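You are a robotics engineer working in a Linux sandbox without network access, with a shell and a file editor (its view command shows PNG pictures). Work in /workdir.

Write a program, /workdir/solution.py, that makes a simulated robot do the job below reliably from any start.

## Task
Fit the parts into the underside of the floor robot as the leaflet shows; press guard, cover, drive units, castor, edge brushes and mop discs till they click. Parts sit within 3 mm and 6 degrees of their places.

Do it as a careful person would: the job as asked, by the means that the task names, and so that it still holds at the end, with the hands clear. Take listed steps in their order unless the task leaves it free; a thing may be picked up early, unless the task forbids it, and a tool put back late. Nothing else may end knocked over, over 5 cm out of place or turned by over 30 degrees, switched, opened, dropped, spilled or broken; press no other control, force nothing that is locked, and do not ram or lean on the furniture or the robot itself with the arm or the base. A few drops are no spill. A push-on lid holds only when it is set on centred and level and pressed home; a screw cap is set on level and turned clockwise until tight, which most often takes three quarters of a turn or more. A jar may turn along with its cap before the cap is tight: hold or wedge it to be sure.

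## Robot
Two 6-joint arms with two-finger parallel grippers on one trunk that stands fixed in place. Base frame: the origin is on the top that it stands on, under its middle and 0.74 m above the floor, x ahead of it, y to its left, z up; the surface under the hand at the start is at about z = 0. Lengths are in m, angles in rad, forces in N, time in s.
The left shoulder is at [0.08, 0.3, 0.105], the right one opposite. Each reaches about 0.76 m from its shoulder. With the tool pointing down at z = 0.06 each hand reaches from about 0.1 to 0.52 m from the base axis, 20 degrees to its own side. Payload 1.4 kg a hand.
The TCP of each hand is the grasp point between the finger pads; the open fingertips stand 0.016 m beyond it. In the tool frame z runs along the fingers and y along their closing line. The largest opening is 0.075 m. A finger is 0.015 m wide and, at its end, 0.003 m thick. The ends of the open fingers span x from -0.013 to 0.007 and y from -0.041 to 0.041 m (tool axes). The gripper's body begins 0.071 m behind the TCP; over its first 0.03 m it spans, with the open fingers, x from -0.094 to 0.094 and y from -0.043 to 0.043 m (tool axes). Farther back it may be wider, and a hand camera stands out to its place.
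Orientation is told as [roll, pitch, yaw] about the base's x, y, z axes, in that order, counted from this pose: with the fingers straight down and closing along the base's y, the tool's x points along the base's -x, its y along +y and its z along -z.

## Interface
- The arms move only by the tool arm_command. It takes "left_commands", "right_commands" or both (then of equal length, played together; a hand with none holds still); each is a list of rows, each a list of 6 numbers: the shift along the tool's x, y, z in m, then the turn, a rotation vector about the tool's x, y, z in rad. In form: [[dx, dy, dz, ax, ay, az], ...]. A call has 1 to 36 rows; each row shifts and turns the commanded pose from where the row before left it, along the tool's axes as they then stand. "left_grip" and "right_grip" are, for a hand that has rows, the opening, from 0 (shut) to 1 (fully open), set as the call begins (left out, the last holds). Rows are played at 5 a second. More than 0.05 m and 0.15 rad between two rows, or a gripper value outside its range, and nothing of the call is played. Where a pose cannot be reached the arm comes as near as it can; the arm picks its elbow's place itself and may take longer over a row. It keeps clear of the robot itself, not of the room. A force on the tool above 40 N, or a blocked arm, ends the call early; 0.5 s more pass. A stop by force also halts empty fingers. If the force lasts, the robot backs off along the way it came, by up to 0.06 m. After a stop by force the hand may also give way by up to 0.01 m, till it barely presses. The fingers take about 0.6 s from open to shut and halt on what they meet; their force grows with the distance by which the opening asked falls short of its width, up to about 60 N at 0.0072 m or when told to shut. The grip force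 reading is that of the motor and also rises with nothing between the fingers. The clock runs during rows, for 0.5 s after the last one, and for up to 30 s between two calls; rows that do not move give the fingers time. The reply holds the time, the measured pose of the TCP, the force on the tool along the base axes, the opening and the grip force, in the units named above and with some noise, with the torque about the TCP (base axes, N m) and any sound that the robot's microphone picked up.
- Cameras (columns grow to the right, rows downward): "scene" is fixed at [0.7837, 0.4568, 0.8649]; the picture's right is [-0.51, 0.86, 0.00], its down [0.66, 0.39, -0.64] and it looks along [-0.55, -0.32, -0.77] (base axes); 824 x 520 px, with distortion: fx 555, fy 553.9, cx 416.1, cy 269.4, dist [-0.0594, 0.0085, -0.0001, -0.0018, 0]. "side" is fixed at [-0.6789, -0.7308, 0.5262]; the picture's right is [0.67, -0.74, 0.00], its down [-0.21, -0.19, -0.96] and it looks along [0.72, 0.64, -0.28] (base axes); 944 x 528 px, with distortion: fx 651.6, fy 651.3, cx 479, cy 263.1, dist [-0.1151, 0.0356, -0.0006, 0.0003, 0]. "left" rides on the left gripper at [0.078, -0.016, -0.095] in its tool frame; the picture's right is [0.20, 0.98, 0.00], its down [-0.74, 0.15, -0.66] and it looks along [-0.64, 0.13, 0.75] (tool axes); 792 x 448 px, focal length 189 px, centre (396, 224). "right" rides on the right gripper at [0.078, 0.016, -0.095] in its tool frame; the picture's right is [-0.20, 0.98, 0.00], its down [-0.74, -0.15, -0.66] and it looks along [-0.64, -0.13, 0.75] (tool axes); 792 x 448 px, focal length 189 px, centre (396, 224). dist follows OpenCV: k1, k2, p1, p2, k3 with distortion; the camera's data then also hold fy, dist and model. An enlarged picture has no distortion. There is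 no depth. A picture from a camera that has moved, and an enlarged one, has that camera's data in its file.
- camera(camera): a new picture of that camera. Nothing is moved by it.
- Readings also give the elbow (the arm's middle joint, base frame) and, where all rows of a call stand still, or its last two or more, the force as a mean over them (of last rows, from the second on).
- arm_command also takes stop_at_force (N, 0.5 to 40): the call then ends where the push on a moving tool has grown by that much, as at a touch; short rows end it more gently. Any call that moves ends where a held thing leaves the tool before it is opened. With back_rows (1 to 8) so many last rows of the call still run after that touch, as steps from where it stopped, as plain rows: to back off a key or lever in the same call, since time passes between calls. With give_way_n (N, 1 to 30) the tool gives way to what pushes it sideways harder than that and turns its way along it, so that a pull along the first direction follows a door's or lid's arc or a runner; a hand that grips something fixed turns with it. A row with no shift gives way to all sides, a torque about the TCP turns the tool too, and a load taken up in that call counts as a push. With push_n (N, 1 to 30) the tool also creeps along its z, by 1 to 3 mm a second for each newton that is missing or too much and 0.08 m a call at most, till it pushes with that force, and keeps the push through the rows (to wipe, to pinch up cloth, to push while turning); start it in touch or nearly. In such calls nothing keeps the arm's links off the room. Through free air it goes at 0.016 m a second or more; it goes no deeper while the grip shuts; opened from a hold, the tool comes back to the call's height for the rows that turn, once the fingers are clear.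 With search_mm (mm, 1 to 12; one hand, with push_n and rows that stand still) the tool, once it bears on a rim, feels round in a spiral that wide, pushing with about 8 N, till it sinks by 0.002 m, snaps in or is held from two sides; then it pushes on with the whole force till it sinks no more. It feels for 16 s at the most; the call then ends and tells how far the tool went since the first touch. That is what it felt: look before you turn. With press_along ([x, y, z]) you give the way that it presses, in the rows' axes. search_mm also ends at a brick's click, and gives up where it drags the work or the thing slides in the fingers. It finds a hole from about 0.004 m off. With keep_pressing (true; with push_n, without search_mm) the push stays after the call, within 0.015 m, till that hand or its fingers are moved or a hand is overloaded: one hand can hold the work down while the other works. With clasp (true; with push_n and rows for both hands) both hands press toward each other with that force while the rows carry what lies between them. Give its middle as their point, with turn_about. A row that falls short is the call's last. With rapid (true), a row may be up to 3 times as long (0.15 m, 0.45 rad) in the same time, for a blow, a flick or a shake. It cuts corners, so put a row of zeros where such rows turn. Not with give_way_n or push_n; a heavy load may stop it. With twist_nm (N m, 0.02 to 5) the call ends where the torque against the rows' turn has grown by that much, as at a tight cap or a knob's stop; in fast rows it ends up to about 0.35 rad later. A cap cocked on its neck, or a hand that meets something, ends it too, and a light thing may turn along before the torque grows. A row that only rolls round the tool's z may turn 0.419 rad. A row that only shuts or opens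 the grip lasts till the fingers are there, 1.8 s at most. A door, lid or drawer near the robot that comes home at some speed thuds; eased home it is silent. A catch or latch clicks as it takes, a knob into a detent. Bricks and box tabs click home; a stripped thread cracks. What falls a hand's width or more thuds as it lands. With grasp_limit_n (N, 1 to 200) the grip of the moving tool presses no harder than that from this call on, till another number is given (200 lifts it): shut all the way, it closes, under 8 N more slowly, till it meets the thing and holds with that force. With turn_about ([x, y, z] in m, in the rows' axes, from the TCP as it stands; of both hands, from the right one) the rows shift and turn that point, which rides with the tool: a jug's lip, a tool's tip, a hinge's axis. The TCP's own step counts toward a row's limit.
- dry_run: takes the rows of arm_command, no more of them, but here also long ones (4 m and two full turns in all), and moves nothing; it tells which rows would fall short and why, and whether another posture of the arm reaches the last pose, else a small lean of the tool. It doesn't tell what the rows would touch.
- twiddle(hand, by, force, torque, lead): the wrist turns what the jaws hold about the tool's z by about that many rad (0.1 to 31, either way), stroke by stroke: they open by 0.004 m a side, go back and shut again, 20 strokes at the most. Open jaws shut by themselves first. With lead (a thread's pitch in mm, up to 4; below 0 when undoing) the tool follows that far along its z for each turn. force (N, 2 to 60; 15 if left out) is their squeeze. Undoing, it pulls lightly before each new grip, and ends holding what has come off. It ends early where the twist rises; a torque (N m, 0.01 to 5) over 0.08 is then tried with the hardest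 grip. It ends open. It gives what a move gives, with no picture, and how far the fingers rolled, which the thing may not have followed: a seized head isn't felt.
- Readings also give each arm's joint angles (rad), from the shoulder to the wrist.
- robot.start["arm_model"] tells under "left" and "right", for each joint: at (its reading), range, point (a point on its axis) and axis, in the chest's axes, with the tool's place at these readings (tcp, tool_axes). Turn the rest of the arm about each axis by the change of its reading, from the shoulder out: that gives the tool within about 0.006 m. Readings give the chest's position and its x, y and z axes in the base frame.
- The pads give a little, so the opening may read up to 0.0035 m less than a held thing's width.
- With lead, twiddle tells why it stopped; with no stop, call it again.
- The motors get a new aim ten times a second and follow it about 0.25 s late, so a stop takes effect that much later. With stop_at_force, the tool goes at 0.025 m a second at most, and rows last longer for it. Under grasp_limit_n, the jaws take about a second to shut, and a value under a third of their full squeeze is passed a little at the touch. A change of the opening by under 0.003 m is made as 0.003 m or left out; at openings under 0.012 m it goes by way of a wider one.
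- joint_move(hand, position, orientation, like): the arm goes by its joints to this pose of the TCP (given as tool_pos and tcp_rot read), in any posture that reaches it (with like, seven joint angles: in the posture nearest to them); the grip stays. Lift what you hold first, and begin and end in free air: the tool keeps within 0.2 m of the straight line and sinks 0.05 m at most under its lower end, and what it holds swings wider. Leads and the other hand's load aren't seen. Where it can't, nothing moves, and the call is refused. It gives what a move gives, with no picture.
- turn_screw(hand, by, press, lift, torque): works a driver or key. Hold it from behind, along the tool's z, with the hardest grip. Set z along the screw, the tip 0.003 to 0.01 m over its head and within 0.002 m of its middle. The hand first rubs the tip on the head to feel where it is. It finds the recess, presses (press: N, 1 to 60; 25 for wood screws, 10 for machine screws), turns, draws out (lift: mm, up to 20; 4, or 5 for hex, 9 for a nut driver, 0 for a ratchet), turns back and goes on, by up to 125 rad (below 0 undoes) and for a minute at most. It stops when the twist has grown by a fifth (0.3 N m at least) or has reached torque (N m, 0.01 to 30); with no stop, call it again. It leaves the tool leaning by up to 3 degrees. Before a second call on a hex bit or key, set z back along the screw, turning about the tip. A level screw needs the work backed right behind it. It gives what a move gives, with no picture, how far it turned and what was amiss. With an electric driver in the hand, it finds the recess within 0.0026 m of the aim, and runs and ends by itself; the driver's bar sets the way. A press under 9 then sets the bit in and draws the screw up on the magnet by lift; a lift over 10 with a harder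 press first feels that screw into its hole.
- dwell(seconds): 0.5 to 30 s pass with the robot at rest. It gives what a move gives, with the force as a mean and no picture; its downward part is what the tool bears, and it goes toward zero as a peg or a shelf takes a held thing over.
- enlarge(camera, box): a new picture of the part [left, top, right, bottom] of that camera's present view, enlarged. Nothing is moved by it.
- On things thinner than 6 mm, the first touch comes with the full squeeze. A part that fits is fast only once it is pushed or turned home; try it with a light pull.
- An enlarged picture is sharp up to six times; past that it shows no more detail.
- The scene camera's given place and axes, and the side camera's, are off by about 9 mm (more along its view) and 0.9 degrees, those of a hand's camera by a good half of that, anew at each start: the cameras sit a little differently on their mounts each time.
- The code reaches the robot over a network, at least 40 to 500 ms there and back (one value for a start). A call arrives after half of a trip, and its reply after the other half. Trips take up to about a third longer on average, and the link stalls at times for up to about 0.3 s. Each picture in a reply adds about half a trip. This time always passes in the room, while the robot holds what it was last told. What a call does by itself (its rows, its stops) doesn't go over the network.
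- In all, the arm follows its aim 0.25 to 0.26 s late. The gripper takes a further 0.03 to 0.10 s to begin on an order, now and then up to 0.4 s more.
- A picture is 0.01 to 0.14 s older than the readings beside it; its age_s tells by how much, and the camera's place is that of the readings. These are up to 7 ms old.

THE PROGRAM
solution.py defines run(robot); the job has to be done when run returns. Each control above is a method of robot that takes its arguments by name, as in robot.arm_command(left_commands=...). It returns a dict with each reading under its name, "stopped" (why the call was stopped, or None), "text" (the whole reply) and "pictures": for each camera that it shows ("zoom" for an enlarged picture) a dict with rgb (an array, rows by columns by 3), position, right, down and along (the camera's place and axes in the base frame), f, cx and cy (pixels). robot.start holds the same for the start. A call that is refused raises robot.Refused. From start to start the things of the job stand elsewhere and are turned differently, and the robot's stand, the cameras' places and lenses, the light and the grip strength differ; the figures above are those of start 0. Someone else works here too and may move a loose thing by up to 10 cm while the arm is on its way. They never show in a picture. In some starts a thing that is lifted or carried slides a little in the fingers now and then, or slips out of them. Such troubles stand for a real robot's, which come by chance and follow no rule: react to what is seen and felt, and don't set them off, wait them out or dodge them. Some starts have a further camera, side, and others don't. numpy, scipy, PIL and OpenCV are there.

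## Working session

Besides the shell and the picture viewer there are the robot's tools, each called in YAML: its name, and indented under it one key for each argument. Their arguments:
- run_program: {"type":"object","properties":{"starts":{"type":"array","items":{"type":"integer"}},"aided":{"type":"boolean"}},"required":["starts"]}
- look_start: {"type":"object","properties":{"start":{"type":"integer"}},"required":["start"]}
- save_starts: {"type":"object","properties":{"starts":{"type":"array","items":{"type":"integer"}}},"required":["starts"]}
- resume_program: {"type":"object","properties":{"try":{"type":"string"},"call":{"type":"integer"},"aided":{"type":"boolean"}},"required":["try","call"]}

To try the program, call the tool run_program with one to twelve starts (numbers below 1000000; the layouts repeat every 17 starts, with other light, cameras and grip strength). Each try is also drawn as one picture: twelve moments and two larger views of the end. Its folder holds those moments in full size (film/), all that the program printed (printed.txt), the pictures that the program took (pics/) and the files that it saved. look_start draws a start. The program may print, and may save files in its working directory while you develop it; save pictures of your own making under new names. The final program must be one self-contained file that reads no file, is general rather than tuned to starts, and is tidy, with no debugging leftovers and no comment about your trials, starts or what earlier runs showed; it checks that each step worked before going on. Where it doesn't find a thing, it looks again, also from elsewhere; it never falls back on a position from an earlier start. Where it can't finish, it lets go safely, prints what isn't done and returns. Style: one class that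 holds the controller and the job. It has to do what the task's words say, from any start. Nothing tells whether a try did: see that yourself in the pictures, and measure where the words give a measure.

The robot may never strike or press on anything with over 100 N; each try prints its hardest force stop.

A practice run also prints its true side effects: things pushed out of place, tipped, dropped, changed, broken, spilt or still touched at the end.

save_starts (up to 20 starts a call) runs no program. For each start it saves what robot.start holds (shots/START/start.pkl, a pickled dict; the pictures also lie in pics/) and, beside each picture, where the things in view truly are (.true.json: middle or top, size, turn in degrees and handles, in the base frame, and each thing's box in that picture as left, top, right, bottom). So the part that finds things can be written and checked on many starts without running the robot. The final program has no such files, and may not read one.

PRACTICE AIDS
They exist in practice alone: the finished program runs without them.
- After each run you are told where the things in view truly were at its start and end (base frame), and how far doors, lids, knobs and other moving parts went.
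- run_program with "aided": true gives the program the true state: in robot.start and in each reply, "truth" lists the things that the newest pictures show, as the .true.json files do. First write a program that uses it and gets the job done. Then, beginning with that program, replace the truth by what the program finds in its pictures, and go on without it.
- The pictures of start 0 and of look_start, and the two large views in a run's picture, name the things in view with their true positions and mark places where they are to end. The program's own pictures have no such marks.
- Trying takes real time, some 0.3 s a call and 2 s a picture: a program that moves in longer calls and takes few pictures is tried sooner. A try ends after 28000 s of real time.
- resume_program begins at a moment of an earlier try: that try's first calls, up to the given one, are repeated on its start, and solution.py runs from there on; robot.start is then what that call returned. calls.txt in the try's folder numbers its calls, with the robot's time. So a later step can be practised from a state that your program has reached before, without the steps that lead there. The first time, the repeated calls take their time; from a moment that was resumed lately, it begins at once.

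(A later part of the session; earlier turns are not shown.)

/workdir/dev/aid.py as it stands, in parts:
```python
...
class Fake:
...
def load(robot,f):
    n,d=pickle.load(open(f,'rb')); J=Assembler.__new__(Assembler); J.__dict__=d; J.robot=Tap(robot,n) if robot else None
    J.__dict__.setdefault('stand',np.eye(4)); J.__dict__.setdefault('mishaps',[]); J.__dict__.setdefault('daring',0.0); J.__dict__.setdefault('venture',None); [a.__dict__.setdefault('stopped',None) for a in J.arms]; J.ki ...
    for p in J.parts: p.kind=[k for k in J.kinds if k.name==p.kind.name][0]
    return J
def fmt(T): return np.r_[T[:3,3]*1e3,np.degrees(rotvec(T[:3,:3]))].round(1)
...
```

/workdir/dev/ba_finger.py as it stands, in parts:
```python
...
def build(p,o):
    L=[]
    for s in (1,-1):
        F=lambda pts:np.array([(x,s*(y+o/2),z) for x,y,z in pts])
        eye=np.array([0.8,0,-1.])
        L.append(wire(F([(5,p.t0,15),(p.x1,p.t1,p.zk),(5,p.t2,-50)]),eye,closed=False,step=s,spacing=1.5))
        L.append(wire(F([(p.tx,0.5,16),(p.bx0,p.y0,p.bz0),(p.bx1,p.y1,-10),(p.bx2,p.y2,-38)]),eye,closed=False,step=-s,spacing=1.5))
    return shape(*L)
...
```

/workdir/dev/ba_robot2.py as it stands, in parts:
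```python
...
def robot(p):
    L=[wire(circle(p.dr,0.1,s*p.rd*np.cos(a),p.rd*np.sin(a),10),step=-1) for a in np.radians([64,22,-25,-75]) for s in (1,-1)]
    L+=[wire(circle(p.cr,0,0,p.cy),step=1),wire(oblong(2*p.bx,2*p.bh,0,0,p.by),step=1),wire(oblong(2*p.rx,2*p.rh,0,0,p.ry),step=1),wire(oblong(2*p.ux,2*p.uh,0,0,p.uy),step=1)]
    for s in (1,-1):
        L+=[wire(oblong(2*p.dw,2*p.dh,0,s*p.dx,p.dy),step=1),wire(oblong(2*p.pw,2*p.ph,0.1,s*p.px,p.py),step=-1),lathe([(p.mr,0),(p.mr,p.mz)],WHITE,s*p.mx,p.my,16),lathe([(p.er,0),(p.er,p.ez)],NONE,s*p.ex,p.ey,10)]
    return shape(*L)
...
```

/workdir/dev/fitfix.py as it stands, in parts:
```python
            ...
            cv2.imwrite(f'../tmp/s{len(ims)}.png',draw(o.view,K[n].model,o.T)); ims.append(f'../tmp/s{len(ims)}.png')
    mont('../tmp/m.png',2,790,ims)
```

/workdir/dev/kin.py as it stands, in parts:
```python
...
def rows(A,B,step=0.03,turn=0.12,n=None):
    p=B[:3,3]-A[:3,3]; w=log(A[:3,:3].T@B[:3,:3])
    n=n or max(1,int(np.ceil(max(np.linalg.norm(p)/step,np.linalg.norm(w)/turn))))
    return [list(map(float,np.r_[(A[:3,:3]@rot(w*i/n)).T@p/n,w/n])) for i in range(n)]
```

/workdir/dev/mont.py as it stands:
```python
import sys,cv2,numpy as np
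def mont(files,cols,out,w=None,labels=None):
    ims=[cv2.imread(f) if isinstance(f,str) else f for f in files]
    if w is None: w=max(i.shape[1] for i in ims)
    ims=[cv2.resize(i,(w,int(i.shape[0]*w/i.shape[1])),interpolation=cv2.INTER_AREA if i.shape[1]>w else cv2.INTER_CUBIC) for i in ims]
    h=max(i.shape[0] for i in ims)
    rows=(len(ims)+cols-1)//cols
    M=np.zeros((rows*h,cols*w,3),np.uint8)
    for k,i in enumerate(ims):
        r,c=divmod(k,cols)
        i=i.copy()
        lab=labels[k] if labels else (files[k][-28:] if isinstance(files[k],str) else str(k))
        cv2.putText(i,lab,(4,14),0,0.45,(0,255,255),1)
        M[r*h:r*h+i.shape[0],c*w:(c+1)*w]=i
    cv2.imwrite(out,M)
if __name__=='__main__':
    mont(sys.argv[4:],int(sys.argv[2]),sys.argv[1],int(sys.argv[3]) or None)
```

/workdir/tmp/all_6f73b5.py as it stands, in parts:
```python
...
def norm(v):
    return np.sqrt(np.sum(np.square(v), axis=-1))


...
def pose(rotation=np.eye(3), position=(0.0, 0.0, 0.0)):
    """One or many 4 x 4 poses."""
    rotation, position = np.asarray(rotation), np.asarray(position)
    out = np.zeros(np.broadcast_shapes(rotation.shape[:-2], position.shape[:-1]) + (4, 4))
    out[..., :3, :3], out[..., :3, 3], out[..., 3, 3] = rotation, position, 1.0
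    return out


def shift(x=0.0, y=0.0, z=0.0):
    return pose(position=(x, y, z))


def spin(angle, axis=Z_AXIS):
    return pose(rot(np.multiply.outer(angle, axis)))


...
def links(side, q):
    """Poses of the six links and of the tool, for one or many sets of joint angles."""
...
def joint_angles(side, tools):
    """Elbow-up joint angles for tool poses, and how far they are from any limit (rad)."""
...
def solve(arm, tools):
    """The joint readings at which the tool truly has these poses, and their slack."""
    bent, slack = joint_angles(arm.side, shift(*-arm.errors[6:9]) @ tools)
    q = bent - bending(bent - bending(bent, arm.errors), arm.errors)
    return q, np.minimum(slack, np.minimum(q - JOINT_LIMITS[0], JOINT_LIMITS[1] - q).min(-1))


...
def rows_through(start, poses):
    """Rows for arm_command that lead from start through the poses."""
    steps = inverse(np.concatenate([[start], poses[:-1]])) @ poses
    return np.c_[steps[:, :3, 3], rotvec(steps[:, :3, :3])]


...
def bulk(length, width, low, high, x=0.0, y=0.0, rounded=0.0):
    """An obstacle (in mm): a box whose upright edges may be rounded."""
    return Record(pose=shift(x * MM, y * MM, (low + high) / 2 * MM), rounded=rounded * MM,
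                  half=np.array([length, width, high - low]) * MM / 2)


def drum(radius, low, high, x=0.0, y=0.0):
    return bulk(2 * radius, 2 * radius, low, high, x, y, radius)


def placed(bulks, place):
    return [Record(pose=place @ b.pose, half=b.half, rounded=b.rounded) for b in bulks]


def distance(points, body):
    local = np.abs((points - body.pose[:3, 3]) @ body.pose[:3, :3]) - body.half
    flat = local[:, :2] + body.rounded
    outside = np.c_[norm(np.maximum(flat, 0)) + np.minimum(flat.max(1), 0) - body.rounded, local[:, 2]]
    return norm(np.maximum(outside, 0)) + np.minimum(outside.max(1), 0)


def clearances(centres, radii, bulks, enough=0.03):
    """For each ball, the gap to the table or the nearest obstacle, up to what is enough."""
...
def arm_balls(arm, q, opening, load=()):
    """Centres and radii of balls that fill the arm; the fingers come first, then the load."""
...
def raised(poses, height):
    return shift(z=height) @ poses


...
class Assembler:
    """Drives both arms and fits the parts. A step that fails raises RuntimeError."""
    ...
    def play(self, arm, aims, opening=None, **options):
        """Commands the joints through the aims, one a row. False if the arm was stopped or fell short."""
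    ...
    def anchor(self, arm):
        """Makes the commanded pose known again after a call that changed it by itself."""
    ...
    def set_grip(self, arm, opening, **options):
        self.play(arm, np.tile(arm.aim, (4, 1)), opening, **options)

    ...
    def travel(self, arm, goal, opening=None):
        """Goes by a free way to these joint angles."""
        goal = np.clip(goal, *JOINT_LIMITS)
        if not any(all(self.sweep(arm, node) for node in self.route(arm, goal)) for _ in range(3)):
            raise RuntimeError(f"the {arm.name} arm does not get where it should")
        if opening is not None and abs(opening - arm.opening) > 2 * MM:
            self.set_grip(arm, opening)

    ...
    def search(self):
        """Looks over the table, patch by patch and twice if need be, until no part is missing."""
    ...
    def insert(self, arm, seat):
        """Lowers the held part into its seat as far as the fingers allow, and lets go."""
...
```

```bash
cd /workdir; cat dev/src/h_look.py; cat dev/src/c_models.py
```

```text
    # -------------------------------------------------------- looking

    def look(self, arm, points):
        """The hand camera's enlarged view of the points."""
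        given, place = self.robot.start["pictures"][arm.name], true_camera(arm, arm.q)
        local = carry(inverse(place), points)
        spots = local[:, :2] / np.maximum(local[:, 2:], 0.02) * given["f"] + [given["cx"], given["cy"]]
        size = np.array(given["rgb"].shape[1::-1], float)
        low, high = np.clip(spots.min(0), 0, size), np.clip(spots.max(0), 0, size)
        extent = size * np.clip(((high - low) / size).max(), 0.18, 1.0)
        corner = np.clip((low + high - extent) / 2, 0, size - extent)
        reply = self.robot.enlarge(camera=arm.name, box=np.r_[corner, corner + extent].round().astype(int).tolist())
        self.listen(reply)
        picture = reply["pictures"]["zoom"]
        if arm.balance is None:
            arm.balance = board_tint([picture, given])
        if arm.balance is None:
            raise RuntimeError(f"the {arm.name} camera does not show the board")
        return make_view(picture, place, [(hand_shape(arm.opening).hulls, true_tool(arm, arm.q))], arm.balance)

    def covered(self, view, without=None):
        """The same view with the known parts, but for one, as things that block the sight."""
        parts = [(p.kind.model.hulls, p.pose) for p in self.parts if p is not without and p.pose is not None]
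        return altered(view, blockers=view.blockers + parts)

    def viewpoints(self, arm, points, best_distance, unlike):
        """The best free posture, if any, unlike those given, from which the camera sees the points."""
        q = arm.postures
        tools = true_tool(arm, q)
        cameras = tools @ mount(arm)
        local = carry(inverse(cameras), points)
        slopes = local[..., :2] / np.maximum(local[..., 2:], 0.01)
        seen = (np.abs(slopes[..., 0]) < 1.5) & (np.abs(slopes[..., 1]) < 1.1)
        in_tool = carry(inverse(tools), points)
        seen &= ~hidden(in_tool.reshape(-1, 3), mount(arm)[:3, 3], hand_shape(arm.opening).hulls).reshape(seen.shape)
        sight = cameras[:, :3, 3] - points.mean(0)
        cost = (4 * (1 - seen.mean(1)) + 2 * np.abs(np.log(norm(sight) / best_distance))
                + 2.5 * (1 - unit(sight)[:, 2]) + 0.3 * norm(slopes.mean(1)))
        cost += 2 * sum(np.exp(-(norm((q - other) * [2, 2, 2, 1.5, 1.5, 0.7]) / 1.2) ** 2) for other in unlike)
        order = np.argsort(cost)[:400]
        order = order[seen[order].mean(1) >= 0.6]
        return q[order[self.room(arm, q[order], self.obstacles(arm)) > 28 * MM][:1]] if len(order) else []

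    # -------------------------------------------------------- the floor robot and the arms' errors

    def view_from_elsewhere(self, arm, points, distance, unlike):
        """A view of the points from a posture unlike those given, to which it is added."""
        self.take_over(arm)
        for q in self.viewpoints(arm, points, distance, unlike):
            unlike.append(q)
            self.travel(arm, q, FULL_OPENING)
            return self.look(arm, (points[:, None] + circle(0.045, sides=8)).reshape(-1, 3))
        raise RuntimeError(f"the {arm.name} camera cannot get a view there")

    def search_deck(self, arm, view, spots):
        """The best fit of the floor robot to a view: first of its round outline, then at every yaw."""
        disc, fits = disc_shape(), [Record(quality=0.0)]
        discs = [anneal(disc, start, self.deck_doubt(arm, start[:3, 3]) + np.diag([5 * MM] * 2 + [0] * 4) ** 2, [view], 5)
                 for start, _ in prospects(disc, np.eye(4)[None], spots, [view], 10 * MM, 6)]
        for best in sorted(discs, key=lambda found: -found.score)[:2]:
            turned = best.pose @ spin(np.radians(np.arange(0, 360, 4)))
            scores = rate_edges(self.deck_model, best.pose, turned, [view], 3 * MM)
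            peaks = np.flatnonzero((scores >= np.roll(scores, 1)) & (scores >= np.roll(scores, -1)))
            fits += [locate(self.deck_model, turned[k], np.diag([8 * MM] * 3 + [0.03, 0.03, 0.05]) ** 2, [view])
                     for k in peaks[np.argsort(-scores[peaks])[:3]]]
        return max(fits, key=lambda found: found.quality)

    def deck_doubt(self, arm, middle):
        """The covariance of where the floor robot seems to be, for what is unknown of the arm's errors."""
        jacobian = camera_jacobian(arm, arm.q, middle)
        return 2 * jacobian @ arm.covariance @ jacobian.T + np.diag([1.5 * MM] * 3 + [0.006] * 3) ** 2

    def find_floor_robot(self):
        area = np.array(list(product(np.arange(0.15, 0.56, 0.01), np.arange(-0.42, 0.43, 0.01), [DECK_HEIGHT])))
        tried = {arm.name: [] for arm in self.arms}
        for arm in 4 * self.arms[::1 if self.deck is None or self.deck[1, 3] > 0 else -1]:
            spots = area[area[:, 1] * arm.side > -0.1]
            with suppress(RuntimeError):
                view = self.view_from_elsewhere(arm, spots[::47], 0.35, tried[arm.name])
                found = self.search_deck(arm, view, spots)
                self.trace("robot", view, self.deck_model, found, getattr(found, "pose", None))
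                if found.quality > 0.45 and found.count > 120:
                    return self.move_deck(found.pose)
        raise RuntimeError("the floor robot was not found")

    def move_deck(self, place):
        """Takes note of where the floor robot is, with all that lies in it."""
        place = level(place, DECK_HEIGHT)
        for part in self.parts:
            if part.pose is not None and norm(part.pose[:2, 3] - self.deck[:2, 3]) < 0.135 and part.pose[2, 3] > 0.04:
                part.pose = place @ inverse(self.deck) @ part.pose
        self.deck = place

    def find_board(self):
        """Finds the board under the floor robot and the leaflet behind it."""
        model, tried, views = board_shape(), [], []
        for _ in range(3):
            for arm in self.arms[::-1]:
                points = self.deck[:3, 3] + list(product((-0.16, 0, 0.18), arm.side * np.array([0.1, 0.25, 0.4]), [-0.06]))
                with suppress(RuntimeError):
                    views.append(self.view_from_elsewhere(arm, points, 0.38, tried))
                    views[-1].blockers.append((self.deck_model.hulls, self.deck))
            turned = shift(*self.deck[:2, 3]) @ spin(np.radians(np.arange(-180, 0, 3)))
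            start = turned[np.argmax([rate_colours(model, place, place[None], views) for place in turned])]
            board = locate(model, start, np.diag([0.03, 0.03, 0.001, 0.003, 0.003, 0.05]) ** 2, views)
            behind = level(board.pose, 0) @ shift(y=0.174)
            doubt = np.linalg.inv(framed(behind[:3, :3], [0.02, 0.008, 0.002, 0.01, 0.005, 0.025]))
            leaflet = locate(leaflet_shape(), behind, doubt, views)
            for view in views: self.trace("board", view, model, board, start); self.trace("leaflet", view, leaflet_shape(), leaflet, behind)
            if board.support > 0.3 and leaflet.support > 0.25:
                break
        self.board, self.leaflet = level(board.pose, 0), level(leaflet.pose, 0)

    def sight_deck(self, arm):
        """Looks at the floor robot and, if it is made out, learns the arm's errors from that."""
        covariance = self.deck_doubt(arm, carry(self.deck, self.deck_model.centre))
        margin = 2 * np.sqrt(np.trace(covariance[:3, :3]))
        view = self.look(arm, carry(self.deck, circle(0.145 + margin)))
        found = locate(self.deck_model, self.deck, covariance, [view])
        if found.quality < 0.5 and margin > 0.02:
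            found = self.search_deck(arm, view, self.deck[:3, 3] + np.mgrid[-8:9, -8:9, 0:1].reshape(3, -1).T * 0.01)
        if found.quality < 0.45 or found.count < 120:
            return False
        camera = self.deck @ inverse(found.pose) @ view.pose
        lever = np.eye(6)
        lever[:3, 3:] = cross(camera[:3, 3] - carry(self.deck, self.deck_model.centre), np.eye(3))
        lever[:3, 3:] = -lever[:3, 3:].T
        scatter = lever @ np.linalg.inv(found.information) @ lever.T * 4 + np.diag([0.6 * MM] * 3 + [0.0025] * 3) ** 2
        arm.sightings.append(Record(q=arm.q, camera=camera, weight=np.linalg.cholesky(np.linalg.inv(scatter)).T))
        calibrate(arm)
        return True

    def learn_arm(self, arm, wanted=9):
        self.take_over(arm)
        points = carry(self.deck, np.vstack([circle(0.12, sides=12), circle(0.06, sides=6)]))
        tried = []
        while len(arm.sightings) < wanted and len(tried) < 2 * wanted:
            for q in self.viewpoints(arm, points, 0.25, tried):
                self.travel(arm, q, FULL_OPENING)
                self.sight_deck(arm)
            tried.append(arm.q)
        if len(arm.sightings) < 4:
            raise RuntimeError(f"the {arm.name} camera does not make out the floor robot")

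    def prepare(self):
        for arm in self.arms:
            self.anchor(arm)
            self.play(arm, arm.q + np.outer(np.linspace(0.25, 1, 4), [0, -0.25, 0.1, -0.1, 0, 0]))
            self.travel(arm, arm.rest)
        self.find_floor_robot()
        for arm in sorted(self.arms, key=lambda arm: -norm(arm.q - arm.rest)):
            self.learn_arm(arm)
        left, right = (arm.errors[6:8] for arm in self.arms)
        self.stand = shift(0.06) @ shift(*(left + right) / 2) @ spin((right[0] - left[0]) / 0.6) @ shift(-0.06)
        self.find_board()


# ---------------------------------------------------------------- the things of the job

ALONG_X, LEANING = spin(np.pi / 2, Y_AXIS), spin(np.radians(66), X_AXIS)
DECK_HEIGHT, BOARD_HEIGHT, BOARD_HALF = 74 * MM, 12 * MM, np.array([0.39, 0.16])
POCKETS = {"battery": [(71.65, 37.7, 0, 68)], "roller": [(148.7, 33.75, 0, -2)],
           "dust box": [(66.9, 52.95, 0, -80)], "drive unit": [(29.65, 71.6, x, -4) for x in (108, -108)]}


def deck_shape():
    """The floor robot's underside; x runs along the roller bay and y toward the castor."""
    pieces = [wire(oblong(length, width, 0, x, y), step=1)
              for pockets in POCKETS.values() for length, width, x, y in pockets]
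    pieces.append(wire(circle(14.78, 0, 0, 116), step=1))
    for side in (1, -1):
        pieces += [wire(circle(2.9, 0.1, side * 127 * np.cos(a), 127 * np.sin(a), 10), step=-1)
                   for a in np.radians([64, 22, -25, -75])]
        pieces += [wire(oblong(12.15, 14.1, 0.1, side * 32, 111), step=-1),
                   lathe([(7.6, 0), (7.6, 9.7)], [NONE, WHITE, WHITE], side * 69, -82, 16),
                   lathe([(5.0, 0), (5.0, 9.4)], NONE, side * 84, 83, 10)]
    return shape(*pieces, lathe([(136.55, -18.8), (136.55, -1.05), (135.85, -0.05)],
                                [WHITE, NONE, NONE, NONE], sides=96, spacing=9),
                 patch([circle(r, sides=24) for r in (45, 90, 115, 130)], SLATE),
                 patch(circle(152, -62, sides=48), GREEN))


def disc_shape():
    return shape(wire(circle(136, sides=72), step=1), patch([circle(r, sides=24) for r in (45, 90, 115, 128)], SLATE))


def board_shape():
    return shape(wire(oblong(774, 314, 12), spacing=8),
                 patch([oblong(x, y, 12) for x in (400, 560, 750) for y in (60, 180, 295)], GREEN))


def leaflet_shape():
    """The leaning sheet; its foot runs along x and it leans toward y."""
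    return shape(solid([carry(LEANING, oblong(420, 290, z, y=145)) for z in (-2, 0)], WHITE, spacing=10))


def roller_shape(vanes=True):
    pieces = [block(12, 32.55, 0, 21.9, GREY, x=x, bevel=1.5, spacing=2.0) for x in (67.9, -67.9)]
    core = [(11.8, -62), (11.8, 62)] if vanes else [(13.5, x) for x in (-62, -31, 0, 31, 62)]
    pieces.append(lathe(core, [NONE] + [ORANGE] * (len(core) - 1) + [NONE], sides=16,
                        place=shift(z=16.2) @ ALONG_X, edges=not vanes))
    for number, half in product(range(-2, 3), (-1, 1)) if vanes else ():
        stations = np.sort(half * np.linspace(0, 59.1, 4))
        angles = np.radians(54.6 + 60 * number - 33.8 * np.abs(stations) / 59.1)
        rings = [carry(shift(z=16.2) @ spin(-a, X_AXIS) @ ALONG_X, oblong(4.3, 3.2, x, x=-13))
                 for x, a in zip(stations, angles)]
        pieces.append(solid(rings, BLACK if number % 2 else WHITE, spacing=10, opaque=False))
    return shape(*pieces)


def frame_shape(outer, inner, height, paint, bevel, inside=NONE):
    """A body whose top is a rim around an opening."""
    body = block(*outer, 0, height, [NONE, paint, NONE], bevel=bevel)
    rim = wire(oblong(*np.add(outer, inner) / 2, height), spacing=10)["points"] / MM
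    middle = [oblong(*np.multiply(inner, share), height - 1) for share in (0.25, 0.5, 0.75)]
    return shape(body, wire(oblong(*inner, height)), patch(rim, paint),
                 *([patch(middle, inside)] if inside else []))


def drive_shape():
    axle = shift(z=29) @ ALONG_X
    hubs = [piece for side in (1, -1) for piece in (
        wire(carry(axle, circle(15.1, side * 9.1)), side * X_AXIS),
        patch([(side * 9.1, y, 38) for y in (-8, -3, 3, 8)], WHITE, side * X_AXIS),
        patch([(side * 9.1, 19 * np.sin(a), 29 + 19 * np.cos(a)) for a in np.linspace(-1.1, 1.1, 7)],
              BLACK, side * X_AXIS))]
    return shape(block(28.8, 70.7, 0, 33.8, GREY, bevel=1.3), *hubs,
                 lathe([(23.5, -9), (23.5, 9)], [NONE, BLACK, NONE], place=axle, edges=False))


def castor_shape():
    return shape(lathe([(13.05, 0), (14.45, 1.4), (14.45, 33.3), (13.45, 34.3)], BLACK),
                 lathe([(11.6, 34.3), (10.9, 39.45), (8.5, 43.5), (4.7, 45.8), (0.5, 46.5)], WHITE))


def brush_shape():
    return shape(lathe([(12.1, 0), (12.1, 20.1), (10.05, 22.1)], ORANGE, spacing=2.0))


def mop_shape():
    return shape(lathe([(28.1, 0.5), (28.6, 11.9), (28.6, 17.9), (25.6, 20.9)], [WHITE, WHITE, SKY, SKY, SKY]))


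def hand_shape(opening):
    """What the hand's own camera sees of the fingers and their rail, a little oversize."""
    def section(side, z, back, thickness):
        return oblong(6.5 - back, thickness + 2.5, z, (6.5 + back) / 2, side * (opening / MM + thickness) / 2)

    stations = [(-100, -75, 27), (-48, -64, 27), (-12, -30, 8.5), (17.5, -5, 2.5)]
    return shape(block(100, 130, -110, -60, BLACK, x=-44), *(
        solid([section(side, *station) for station in part], BLACK, edges=False)
        for side in (1, -1) for part in (stations[:3], stations[2:])))
```

```bash
cd /workdir; cat dev/stub_full.py; cat dev/lib.py; cat > solution.py <<'E'
import sys; sys.path.insert(0,'/workdir/dev')
from aid import *
def run(robot):
    J=Assembler(robot); rnd=np.random.default_rng(0); out=[]
    for arm in J.arms:
        J.anchor(arm); J.play(arm, arm.q + np.outer(np.linspace(0.25, 1, 4), [0, -0.25, 0.1, -0.1, 0, 0])); J.travel(arm, arm.rest)
    for arm in J.arms:
        J.travel(arm, np.array([0.5,-0.1,1.7,1.2,np.pi/2,0]))
        for opening in (0.03,0.07):
            J.set_grip(arm,opening); n=0
            while n<110:
                p=np.array([rnd.uniform(-0.05,0.25),arm.side*rnd.uniform(-0.1,0.55),rnd.uniform(0.02,0.05)])
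                T=shift(*p)@spin(rnd.uniform(-np.pi,np.pi))@pose(TOOL_DOWN)@spin(rnd.normal(0,0.35),Y_AXIS)@spin(rnd.normal(0,0.1),X_AXIS)
                q,s=joint_angles(arm.side,T)
                if s<0.05: continue
                c=clearances(*arm_balls(arm,q,opening),STAND_BULKS,0.08)
                cen,rad=arm_balls(arm,q,opening); c=np.min([distance(cen,b)-rad for b in STAND_BULKS])
                if not -0.008<c<0.04: continue
                # come from a free place along the joint line
                best=None
                for k in range(30):
                    q0=q+rnd.normal(0,[0.3,0.25,0.3,0.2,0.1,0.1]); 
                    if joint_angles(arm.side,links(arm.side,q0)[-1])[1]<0.05: continue
                    path=np.vstack([np.linspace(arm.aim,q0,14)[1:],np.linspace(q0,q,23)[1:]])
                    cen,rad=arm_balls(arm,path,opening); cs=np.min([(distance(cen.reshape(-1,3),b).reshape(len(path),-1)-rad).min(1) for b in STAND_BULKS],0)
                    sc=cs[:14].min()
                    if cen[...,2].min()>0 and (best is None or sc>best[0]): best=sc,path
                if best is None or best[0]<0.04: continue
                path=best[1]; rows=rows_through(links(arm.side,arm.aim)[-1],links(arm.side,path)[-1])
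                try: r=robot.dry_run(**{arm.name+'_commands':rows.tolist()})
                except robot.Refused as e: print(e); continue
                out.append((arm.name,opening,path,r['text'])); n+=1
            pickle.dump(out,open('dry.pkl','wb'))
        J.travel(arm,arm.rest)
    for o in out[:4]: print(o[3][:400])
E
```

```text
import sys; sys.path.insert(0,'/workdir/dev')
from aid import *
def run(robot):
    t0=time.time(); J=Assembler(Tap(robot)); J.run(); print('real',round(time.time()-t0))
import os
os.environ['OPENBLAS_NUM_THREADS']='1'
import glob,os
_d=os.path.dirname(os.path.abspath(__file__))
_src=''.join(open(_f).read() for _f in sorted(glob.glob(_d+'/src/*.py')))
import hashlib; _f=f'{_d}/../tmp/all_{hashlib.md5(_src.encode()).hexdigest()[:6]}.py'
if not os.path.exists(_f): open(_f,'w').write(_src)
exec(compile(_src,_f,'exec'))
import json,pickle,time
from mont import mont
np.set_printoptions(precision=2,suppress=True,linewidth=200)
def loadpic(f):
    p=json.load(open(f[:-3]+'json')); p['rgb']=np.ascontiguousarray(cv2.imread(f)[:,:,::-1]); return p
def canvas(v,S=1): return cv2.resize(np.clip((v.image[:,:,::-1]/255.)**0.75*330,0,255).astype(np.uint8),None,fx=S,fy=S,interpolation=cv2.INTER_CUBIC)
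def draw(v,model,T,im=None,S=1,col=None):
    if im is None: im=canvas(v,S)
    e=visible_edges(model,T,v)
    if len(e.points)<2: return im
    off,w,_=match_edges(v,T,e,1.2,model.centre); u=edge_lines(v,inverse(v.pose)@T,e)[1]
    for a,b in zip(u,w): cv2.circle(im,tuple(np.round(((a+0.5)*S-0.5)*8).astype(int)),7,col or ((0,255,0) if b>0.3 else (0,0,255)),-1,cv2.LINE_AA,3)
    return im
def bundle(build,par,free,obs,blurs=(4,3,2,2,1.5,1.5,1,1,1),prior=None,reg=1.0):
    """obs: records with view, T (pose), optional key; refines shared shape params and each pose"""
    par=dict(par)
    for blur in blurs:
        cache={}
        H=np.eye(len(free))*reg; g=np.zeros(len(free))
        for o in obs:
            key=getattr(o,'key',None)
            if key not in cache:
                mk=(lambda p:build(Record(**p))) if key is None else (lambda p:build(Record(**p),key))
                cache[key]=mk(par),[mk({**par,k:par[k]+1e-4}) for k in free]
            m,ms=cache[key]
            P=prior if prior is not None else framed(np.eye(3),[.01]*3+[.1]*3)
            f=refine(m,o.T,[o.view],P,(blur,)); o.T=f.pose; o.q=f.support
            e=visible_edges(m,o.T,o.view,2000)
            if len(e.points)<10: continue
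            r,w,Jm=match_edges(o.view,o.T,e,blur,m.centre); w=w*e.weight; o.rms=np.sqrt((w*r*r).sum()/w.sum())
            K=np.stack([((((x.points-m.points)[e.index]+(x.bevel-m.bevel)[e.index,None]*e.outward*e.rim[:,None])/1e-4@o.T[:3,:3].T)*Jm[:,:3]).sum(1) if len(x.points)==len(m.points) else 0*r for x in ms],1)
            A=Jm.T@(w[:,None]*Jm)+P; B=Jm.T@(w[:,None]*K); S=np.linalg.solve(A,B)
            H+=K.T@(w[:,None]*K)-B.T@S; g+=K.T@(w*r)-S.T@(Jm.T@(w*r))
        for k,x in zip(free,np.linalg.solve(H,g)): par[k]+=x
    print({k:round(float(par[k]),2) for k in free},'q',np.array([o.q for o in obs]),'rms',round(np.mean([getattr(o,'rms',0) for o in obs]),2))
    return par

cv2.setNumThreads(1)
```

run_program:
  starts: [0]

```text
start 0: the program ran to its end; ended at 228 s after 454 calls; force stops 0; side effects: none; picture: runs/027_start0/film.png
truly, at the start (base frame, m): floor robot middle [0.343, 0.17, 0.049], turned -90.0 degrees; brush roller middle [0.455, 0.416, 0.028], turned 101.0 degrees; battery pack middle [0.292, 0.421, 0.028], turned 178.0 degrees; dust box middle [0.33, -0.04, 0.029], turned -90.0 degrees; filter cassette middle [0.485, -0.18, 0.022], turned -17.0 degrees; roller guard middle [0.375, 0.44, 0.019], turned -90.0 degrees; battery cover middle [0.195, 0.39, 0.018], turned 149.0 degrees; drive unit middle [0.435, -0.02, 0.039], turned -90.0 degrees; edge brush middle [0.287, 0.5, 0.023], turned -90.0 degrees; mop disc middle [0.144, -0.072, 0.011], turned -118.0 degrees; drive unit middle [0.427, -0.09, 0.026], turned 44.0 degrees; edge brush middle [0.207, 0.534, 0.023], turned -81.0 degrees; mop disc middle [0.256, -0.038, 0.023], turned -6.0 degrees; ball castor middle [0.382, -0.191, 0.026], turned -141.0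 degrees; floor robot board middle [0.335, 0.17, 0.006], turned -90.0 degrees; floor robot leaflet middle [0.612, 0.173, 0.133], turned -91.0 degrees
truly, at the end (base frame, m): floor robot middle [0.343, 0.17, 0.049], turned -90.0 degrees; brush roller middle [0.455, 0.416, 0.028], turned 101.0 degrees; battery pack middle [0.292, 0.421, 0.028], turned 178.0 degrees; dust box middle [0.33, -0.04, 0.029], turned -90.0 degrees; filter cassette middle [0.485, -0.18, 0.022], turned -17.0 degrees; roller guard middle [0.375, 0.44, 0.019], turned -90.0 degrees; battery cover middle [0.195, 0.39, 0.018], turned 149.0 degrees; drive unit middle [0.435, -0.02, 0.039], turned -90.0 degrees; edge brush middle [0.287, 0.5, 0.023], turned -90.0 degrees; mop disc middle [0.144, -0.072, 0.011], turned -118.0 degrees; drive unit middle [0.427, -0.09, 0.026], turned 44.0 degrees; edge brush middle [0.207, 0.534, 0.023], turned -81.0 degrees; mop disc middle [0.256, -0.038, 0.023], turned -6.0 degrees; ball castor middle [0.382, -0.191, 0.026], turned -141.0 degrees; floor robot board middle [0.335, 0.17, 0.006], turned -90.0 degrees
every row is in reach
every row is in reach
every row is in reach
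every row is in reach
```

```bash
cd /workdir; cp dev/stub_full.py solution.py; cat > dev/t.py <<'E'
import sys; sys.path.insert(0,'/workdir/dev')
from aid import *
import re
J=Assembler(Fake(0)); out=pickle.load(open('runs/027_start0/dry.pkl','rb'))
bad=[o for o in out if 'every row' not in o[3]]; print(len(out),len(bad)); print(bad[0][3][:500])
nf=2*len(FINGER_BALLS); names=['f']*nf+[f'p{k}' for k in range(len(PALM_BALLS))]+['cam']+['l1']*2+['l2']*4+['l3']*2
rows=[]
for name,op,path,text in out:
    arm=J.arms[name=='right']; cen,rad=arm_balls(arm,path,op)
    D=np.array([distance(cen.reshape(-1,3),b).reshape(len(path),-1)-rad for b in STAND_BULKS])*1e3
    m=re.search(r'rows? (\d+)',text) if 'every row' not in text else None
    k=int(m.group(1))-1 if m else len(path)-1
    if m and 'body' not in text: continue
    if not m: k=D.min((0,2)).argmin()
    b,i=np.unravel_index(D[:,k].argmin(),D[:,k].shape)
    rows.append((bool(m),b,names[i],D[b,k,i],D[:,k-1].min(),cen[k,i,2]))
for hit in (True,False):
    print('HIT' if hit else 'OK (smallest)')
    for b in range(len(STAND_BULKS)):
        for g in sorted(set(names)):
            v=np.array([r[3] for r in rows if r[0]==hit and r[1]==b and r[2]==g])
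            if len(v): print('  ',b,g,len(v),(np.sort(v)[::-1] if hit else np.sort(v))[:9].round().astype(int))
E
python dev/t.py
```

```text
440 134
left hand would fall short: row 31, 32, 33, 34, 35 (row 31: the arm would meet the robot's body; short by 0.003 m and 0.0 rad; no clear posture reaches the last pose from here; it does with the tool turned by [-0.227, -0.122, 0.017] rad about the base axes)
HIT
   0 f 4 [ 1 -1 -1 -5]
   1 f 1 [-10]
   1 p11 1 [-3]
   2 cam 1 [27]
   2 l3 5 [ 36  28  28  -1 -26]
   2 p15 1 [-27]
   4 cam 15 [47 37 30 17 17 16 11 11  4]
   4 f 13 [39 33 33 33 29 19 19 19 18]
   4 p1 1 [22]
   4 p11 3 [20  6  6]
   4 p13 1 [13]
   4 p15 1 [-2]
   4 p4 1 [17]
   4 p8 2 [15  2]
   4 p9 1 [1]
   5 cam 1 [23]
   5 f 22 [36 35 33 32 32 31 30 29 26]
   7 cam 12 [32 31 22 20 19 18 17 14 12]
   7 f 16 [38 36 24 21 21 18 17 14 14]
   7 p0 1 [26]
   7 p11 6 [30 19  6  6  4  1]
   7 p15 2 [14  2]
   7 p2 2 [9 3]
   7 p6 2 [20 11]
   7 p8 1 [6]
   7 p9 2 [8 6]
   8 f 16 [40 36 29 28 28 27 27 25 20]
OK (smallest)
   0 cam 1 [6]
   0 f 13 [-2  6 10 10 11 12 18 21 22]
   1 cam 15 [-2 -1  6 10 13 16 18 20 27]
   1 f 28 [-6 -3  1  2  5  5  5 10 10]
   1 p11 4 [-2 13 26 28]
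   1 p3 1 [10]
   1 p6 4 [14 16 38 40]
   1 p7 1 [37]
   1 p8 5 [13 16 21 30 31]
   1 p9 5 [ 8 11 17 28 35]
   2 cam 11 [-4 -4 -4  1  6  7  8 10 19]
   2 l2 12 [-4 -1  4  4  7  9 11 12 12]
   2 l3 12 [-6  0  4  6 11 15 15 20 21]
   2 p13 1 [37]
   4 cam 34 [ 0  0  3  3  6  7 11 13 14]
   4 f 16 [11 19 19 21 22 23 26 26 29]
   4 p11 4 [19 24 28 38]
   4 p13 1 [-4]
   4 p15 2 [19 20]
   4 p3 1 [10]
   4 p6 1 [40]
   4 p8 3 [25 27 28]
   4 p9 2 [13 31]
   5 cam 1 [15]
   5 f 28 [15 16 18 24 25 25 27 27 28]
   7 cam 44 [-4  2  2  2  2  5  9 10 10]
   7 f 15 [15 16 24 24 25 27 27 29 31]
   7 l3 1 [2]
   7 p11 4 [16 31 32 36]
   7 p15 4 [-4  0 17 34]
   7 p3 2 [20 22]
   7 p6 1 [32]
   7 p8 2 [16 23]
   7 p9 3 [16 26 34]
   8 f 24 [ 8 16 17 17 20 21 23 23 25]
```

```bash
cd /workdir; cat > dev/t.py <<'E'
import sys; sys.path.insert(0,'/workdir/dev')
from aid import *
import re
J=Assembler(Fake(0)); out=pickle.load(open('runs/027_start0/dry.pkl','rb'))
nf=2*len(FINGER_BALLS)
H=[];O=[]
for name,op,path,text in out:
    arm=J.arms[name=='right']; cen,rad=arm_balls(arm,path,op); cen=cen*[1,arm.side,1]
    m=re.search(r'rows? (\d+)',text) if 'every row' not in text else None
    if m and 'body' not in text: continue
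    k=int(m.group(1))-1 if m else len(path)
    if m: H.append((cen[k],path[k],op))
    O+= [(cen[j],path[j],op) for j in range(max(0,k-6),k)]
print(len(H),len(O))
pickle.dump((H,O,rad),open('tmp/dry2.pkl','wb'))
import matplotlib; matplotlib.use('Agg'); import matplotlib.pyplot as plt
fig,ax=plt.subplots(1,3,figsize=(18,7))
P=np.concatenate([o[0][:nf+len(PALM_BALLS)+1] for o in O])*1e3; R=np.tile(rad[:nf+len(PALM_BALLS)+1],len(O))*1e3
for a,(lo,hi) in zip(ax,[(0,35),(35,75),(75,160)]):
    s=(P[:,2]>lo)&(P[:,2]<hi); a.scatter(P[s,0],P[s,1],s=1,c='g'); a.set_aspect('equal'); a.set_xlim(-120,220); a.set_ylim(-80,480); a.grid()
    for c,q,op in H:
        c=c[:nf+len(PALM_BALLS)+1]*1e3; d=norm(c[:,:2]-[60,300])-rad[:len(c)]*1e3; i=d.argmin(); 
        if lo<c[i,2]<hi: a.scatter(c[i,0],c[i,1],s=12,c='r')
        i=c[:nf,2].argmin()
        if lo==0: a.scatter(c[i,0],c[i,1],s=12,c='b',marker='x')
plt.tight_layout(); plt.savefig('tmp/m.png',dpi=80)
E
python dev/t.py
```

```text
134 2640Traceback (most recent call last):
  File "/workdir/dev/t.py", line 16, in <module>
    import matplotlib; matplotlib.use('Agg'); import matplotlib.pyplot as plt
    ^^^^^^^^^^^^^^^^^
ModuleNotFoundError: No module named 'matplotlib'
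```

```bash
cd /workdir; cat > dev/t.py <<'E'
import sys; sys.path.insert(0,'/workdir/dev')
from aid import *
H,O,rad=pickle.load(open('tmp/dry2.pkl','rb')); nf=2*len(FINGER_BALLS); nh=nf+len(PALM_BALLS)+1
O=O[5::6]+O[3::6]
CH=np.array([h[0] for h in H]); CO=np.array([o[0] for o in O])
near=lambda C: norm(C[:,:nh,:2]-[.06,.3]).min(1)<norm(C[:,:nh,:2]).min(1)
CH,CO=CH[near(CH)],CO[near(CO)]; print(len(CH),len(CO))
def clear(C,bs,r): return np.min([(distance(C[:,:nh].reshape(-1,3),b).reshape(len(C),-1)-r).min(1) for b in bs],0)*1e3
def fit(build,x0):
    def res(x):
        bs,r=build(x); return np.r_[np.maximum(clear(CH,bs,r),0),np.maximum(-clear(CO,bs,r),0),0.02*(x-x0)]
    s=least_squares(res,np.array(x0,float),loss='soft_l1',diff_step=None,x_scale=10); r=res(s.x)
    print(s.x.round(0),'cost',round(s.cost),'hit resid',np.sort(r[:len(CH)])[::-1][:8].round(),'ok resid',np.sort(r[len(CH):])[::-1][:8].round())
R=rad[:nh]
def rr(a,b): return np.r_[R[:nf]+a*MM,R[nf:-1],R[-1]+b*MM]
fit(lambda x:([bulk(x[0],x[1],0,x[2],x[3],300),drum(x[4],0,x[5],x[6],300)],rr(x[7],x[8])),np.array([90,220,40,60,60,160,60,0,0.]))
fit(lambda x:([bulk(x[0],x[1],0,x[2],x[3],300),bulk(x[4],x[9],0,x[5],x[6],300)],rr(x[7],x[8])),np.array([90,220,40,60,120,160,60,0,0.,120]))
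fit(lambda x:([bulk(x[0],x[1],0,x[2],x[3],300),bulk(x[10],x[11],0,x[12],x[3],300),bulk(x[4],x[9],0,x[5],x[6],300)],rr(x[7],x[8])),np.array([90,220,30,60,120,160,60,0,0.,120,90,170,60]))
fit(lambda x:([drum(x[0],0,x[2],x[3],300),drum(x[4],0,x[5],x[6],300)],rr(x[7],x[8])),np.array([110,220,40,60,60,160,60,0,0.]))
E
python dev/t.py
```

```text
115 583
[ 22. 166.  42.  61.  39. 144.  60.  29.  17.] cost 123 hit resid [13. 10.  7.  6.  5.  5.  3.  3.] ok resid [14.  8.  7.  7.  7.  6.  5.  4.]
[  8. 148.  38.  61.  43. 141.  62.  39.  27.  40.] cost 135 hit resid [14. 12.  9.  7.  5.  5.  3.  3.] ok resid [11. 10.  6.  5.  5.  5.  4.  4.]
[ 20. 205.  52.  61. 100. 161.  60.   9.  -2.  66.  56. 177.  59.] cost 129 hit resid [17. 14. 13.  9.  7.  6.  6.  6.] ok resid [8. 6. 5. 5. 4. 3. 3. 3.]
[151. 220.  59.  32.  70. 129.  55. -30. -15.] cost 609 hit resid [24. 23. 18. 16. 14. 14. 14. 14.] ok resid [28. 26. 21. 20. 19. 19. 14. 12.]
```

```bash
cd /workdir; cat > dev/t.py <<'E'
import sys; sys.path.insert(0,'/workdir/dev')
from aid import *
J=load(None,'runs/026_start148/c260.pkl'); arm=J.arms[1]; part=[p for p in J.parts if p.kind.name=='battery cover'][0]
nf=2*len(FINGER_BALLS); names=['f']*nf+[f'p{k}' for k in range(len(PALM_BALLS))]+['cam']+['l1']*2+['l2']*4+['l3']*2
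T=J.venture[1]; q=solve(arm,raised(T,0.024))[0]; print(q,fmt(T),fmt(J.stand),arm.errors[6:9])
nom=Record(**{**vars(arm),'errors':arm.errors*0})
for a,bs in((nom,STAND_BULKS),(arm,placed(STAND_BULKS,J.stand))):
  cen,rad=arm_balls(a,q,0.062)
  for k,b in enumerate(bs):
    d=distance(cen,b)-rad; i=d.argmin(); 
    if d[i]<0.07: print(k,names[i],round(d[i]*1e3),(cen[i]*1e3).round())
cen,rad=arm_balls(nom,q,0.062); print(cen[nf:]*1e3)
print(fmt(part.pose))
E
python dev/t.py
```

```text
[ 1.42 -0.3   2.4   0.92  1.5  -0.28] [  77.9 -110.    19.7 -131.1  113.    11.5] [-11.7   9.    0.    0.    0.    0.2] [-0.01  0.01 -0.  ]
0 f 60 [ 38. -89.  98.]
1 f 27 [ 35. -73. 111.]
2 p8 37 [ 38. -59. 132.]
6 cam 54 [  86. -229.  135.]
7 cam 1 [  86. -229.  135.]
8 f 65 [  52. -136.   28.]
0 f 57 [ 29. -72.  99.]
1 f 22 [ 26. -56. 113.]
2 p8 32 [ 27. -43. 135.]
6 cam 55 [  77. -213.  132.]
7 cam 9 [  77. -213.  132.]
[[ 101.17  -68.59  143.62]
 [  59.6   -74.39  145.12]
 [ 104.87  -96.06  139.67]
 [  63.29 -101.86  141.17]
 [ 108.56 -123.53  135.72]
 [  66.99 -129.33  137.22]
 [ 117.    -48.1   129.37]
 [  77.41  -53.63  130.8 ]
 [  37.82  -59.15  132.23]
 [ 128.6  -134.45  116.95]
 [  89.01 -139.97  118.38]
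 [  49.42 -145.5   119.81]
 [  85.99 -103.69  175.05]
 [  88.06 -108.82  212.64]
 [  93.87 -161.84  168.7 ]
 [  97.23 -189.79  153.58]
 [  85.54 -229.02  134.51]
 [  54.72 -335.92  286.47]
 [  51.54 -357.61  357.14]
 [  60.94 -293.62  389.04]
 [  69.74 -233.68  353.97]
 [  78.54 -173.74  318.91]
 [  86.72 -118.08  286.35]
 [  93.84  -69.6   217.98]
 [  97.44  -45.06  221.13]]
[  78.4 -107.4    2.3    0.6   -0.    99. ]
```

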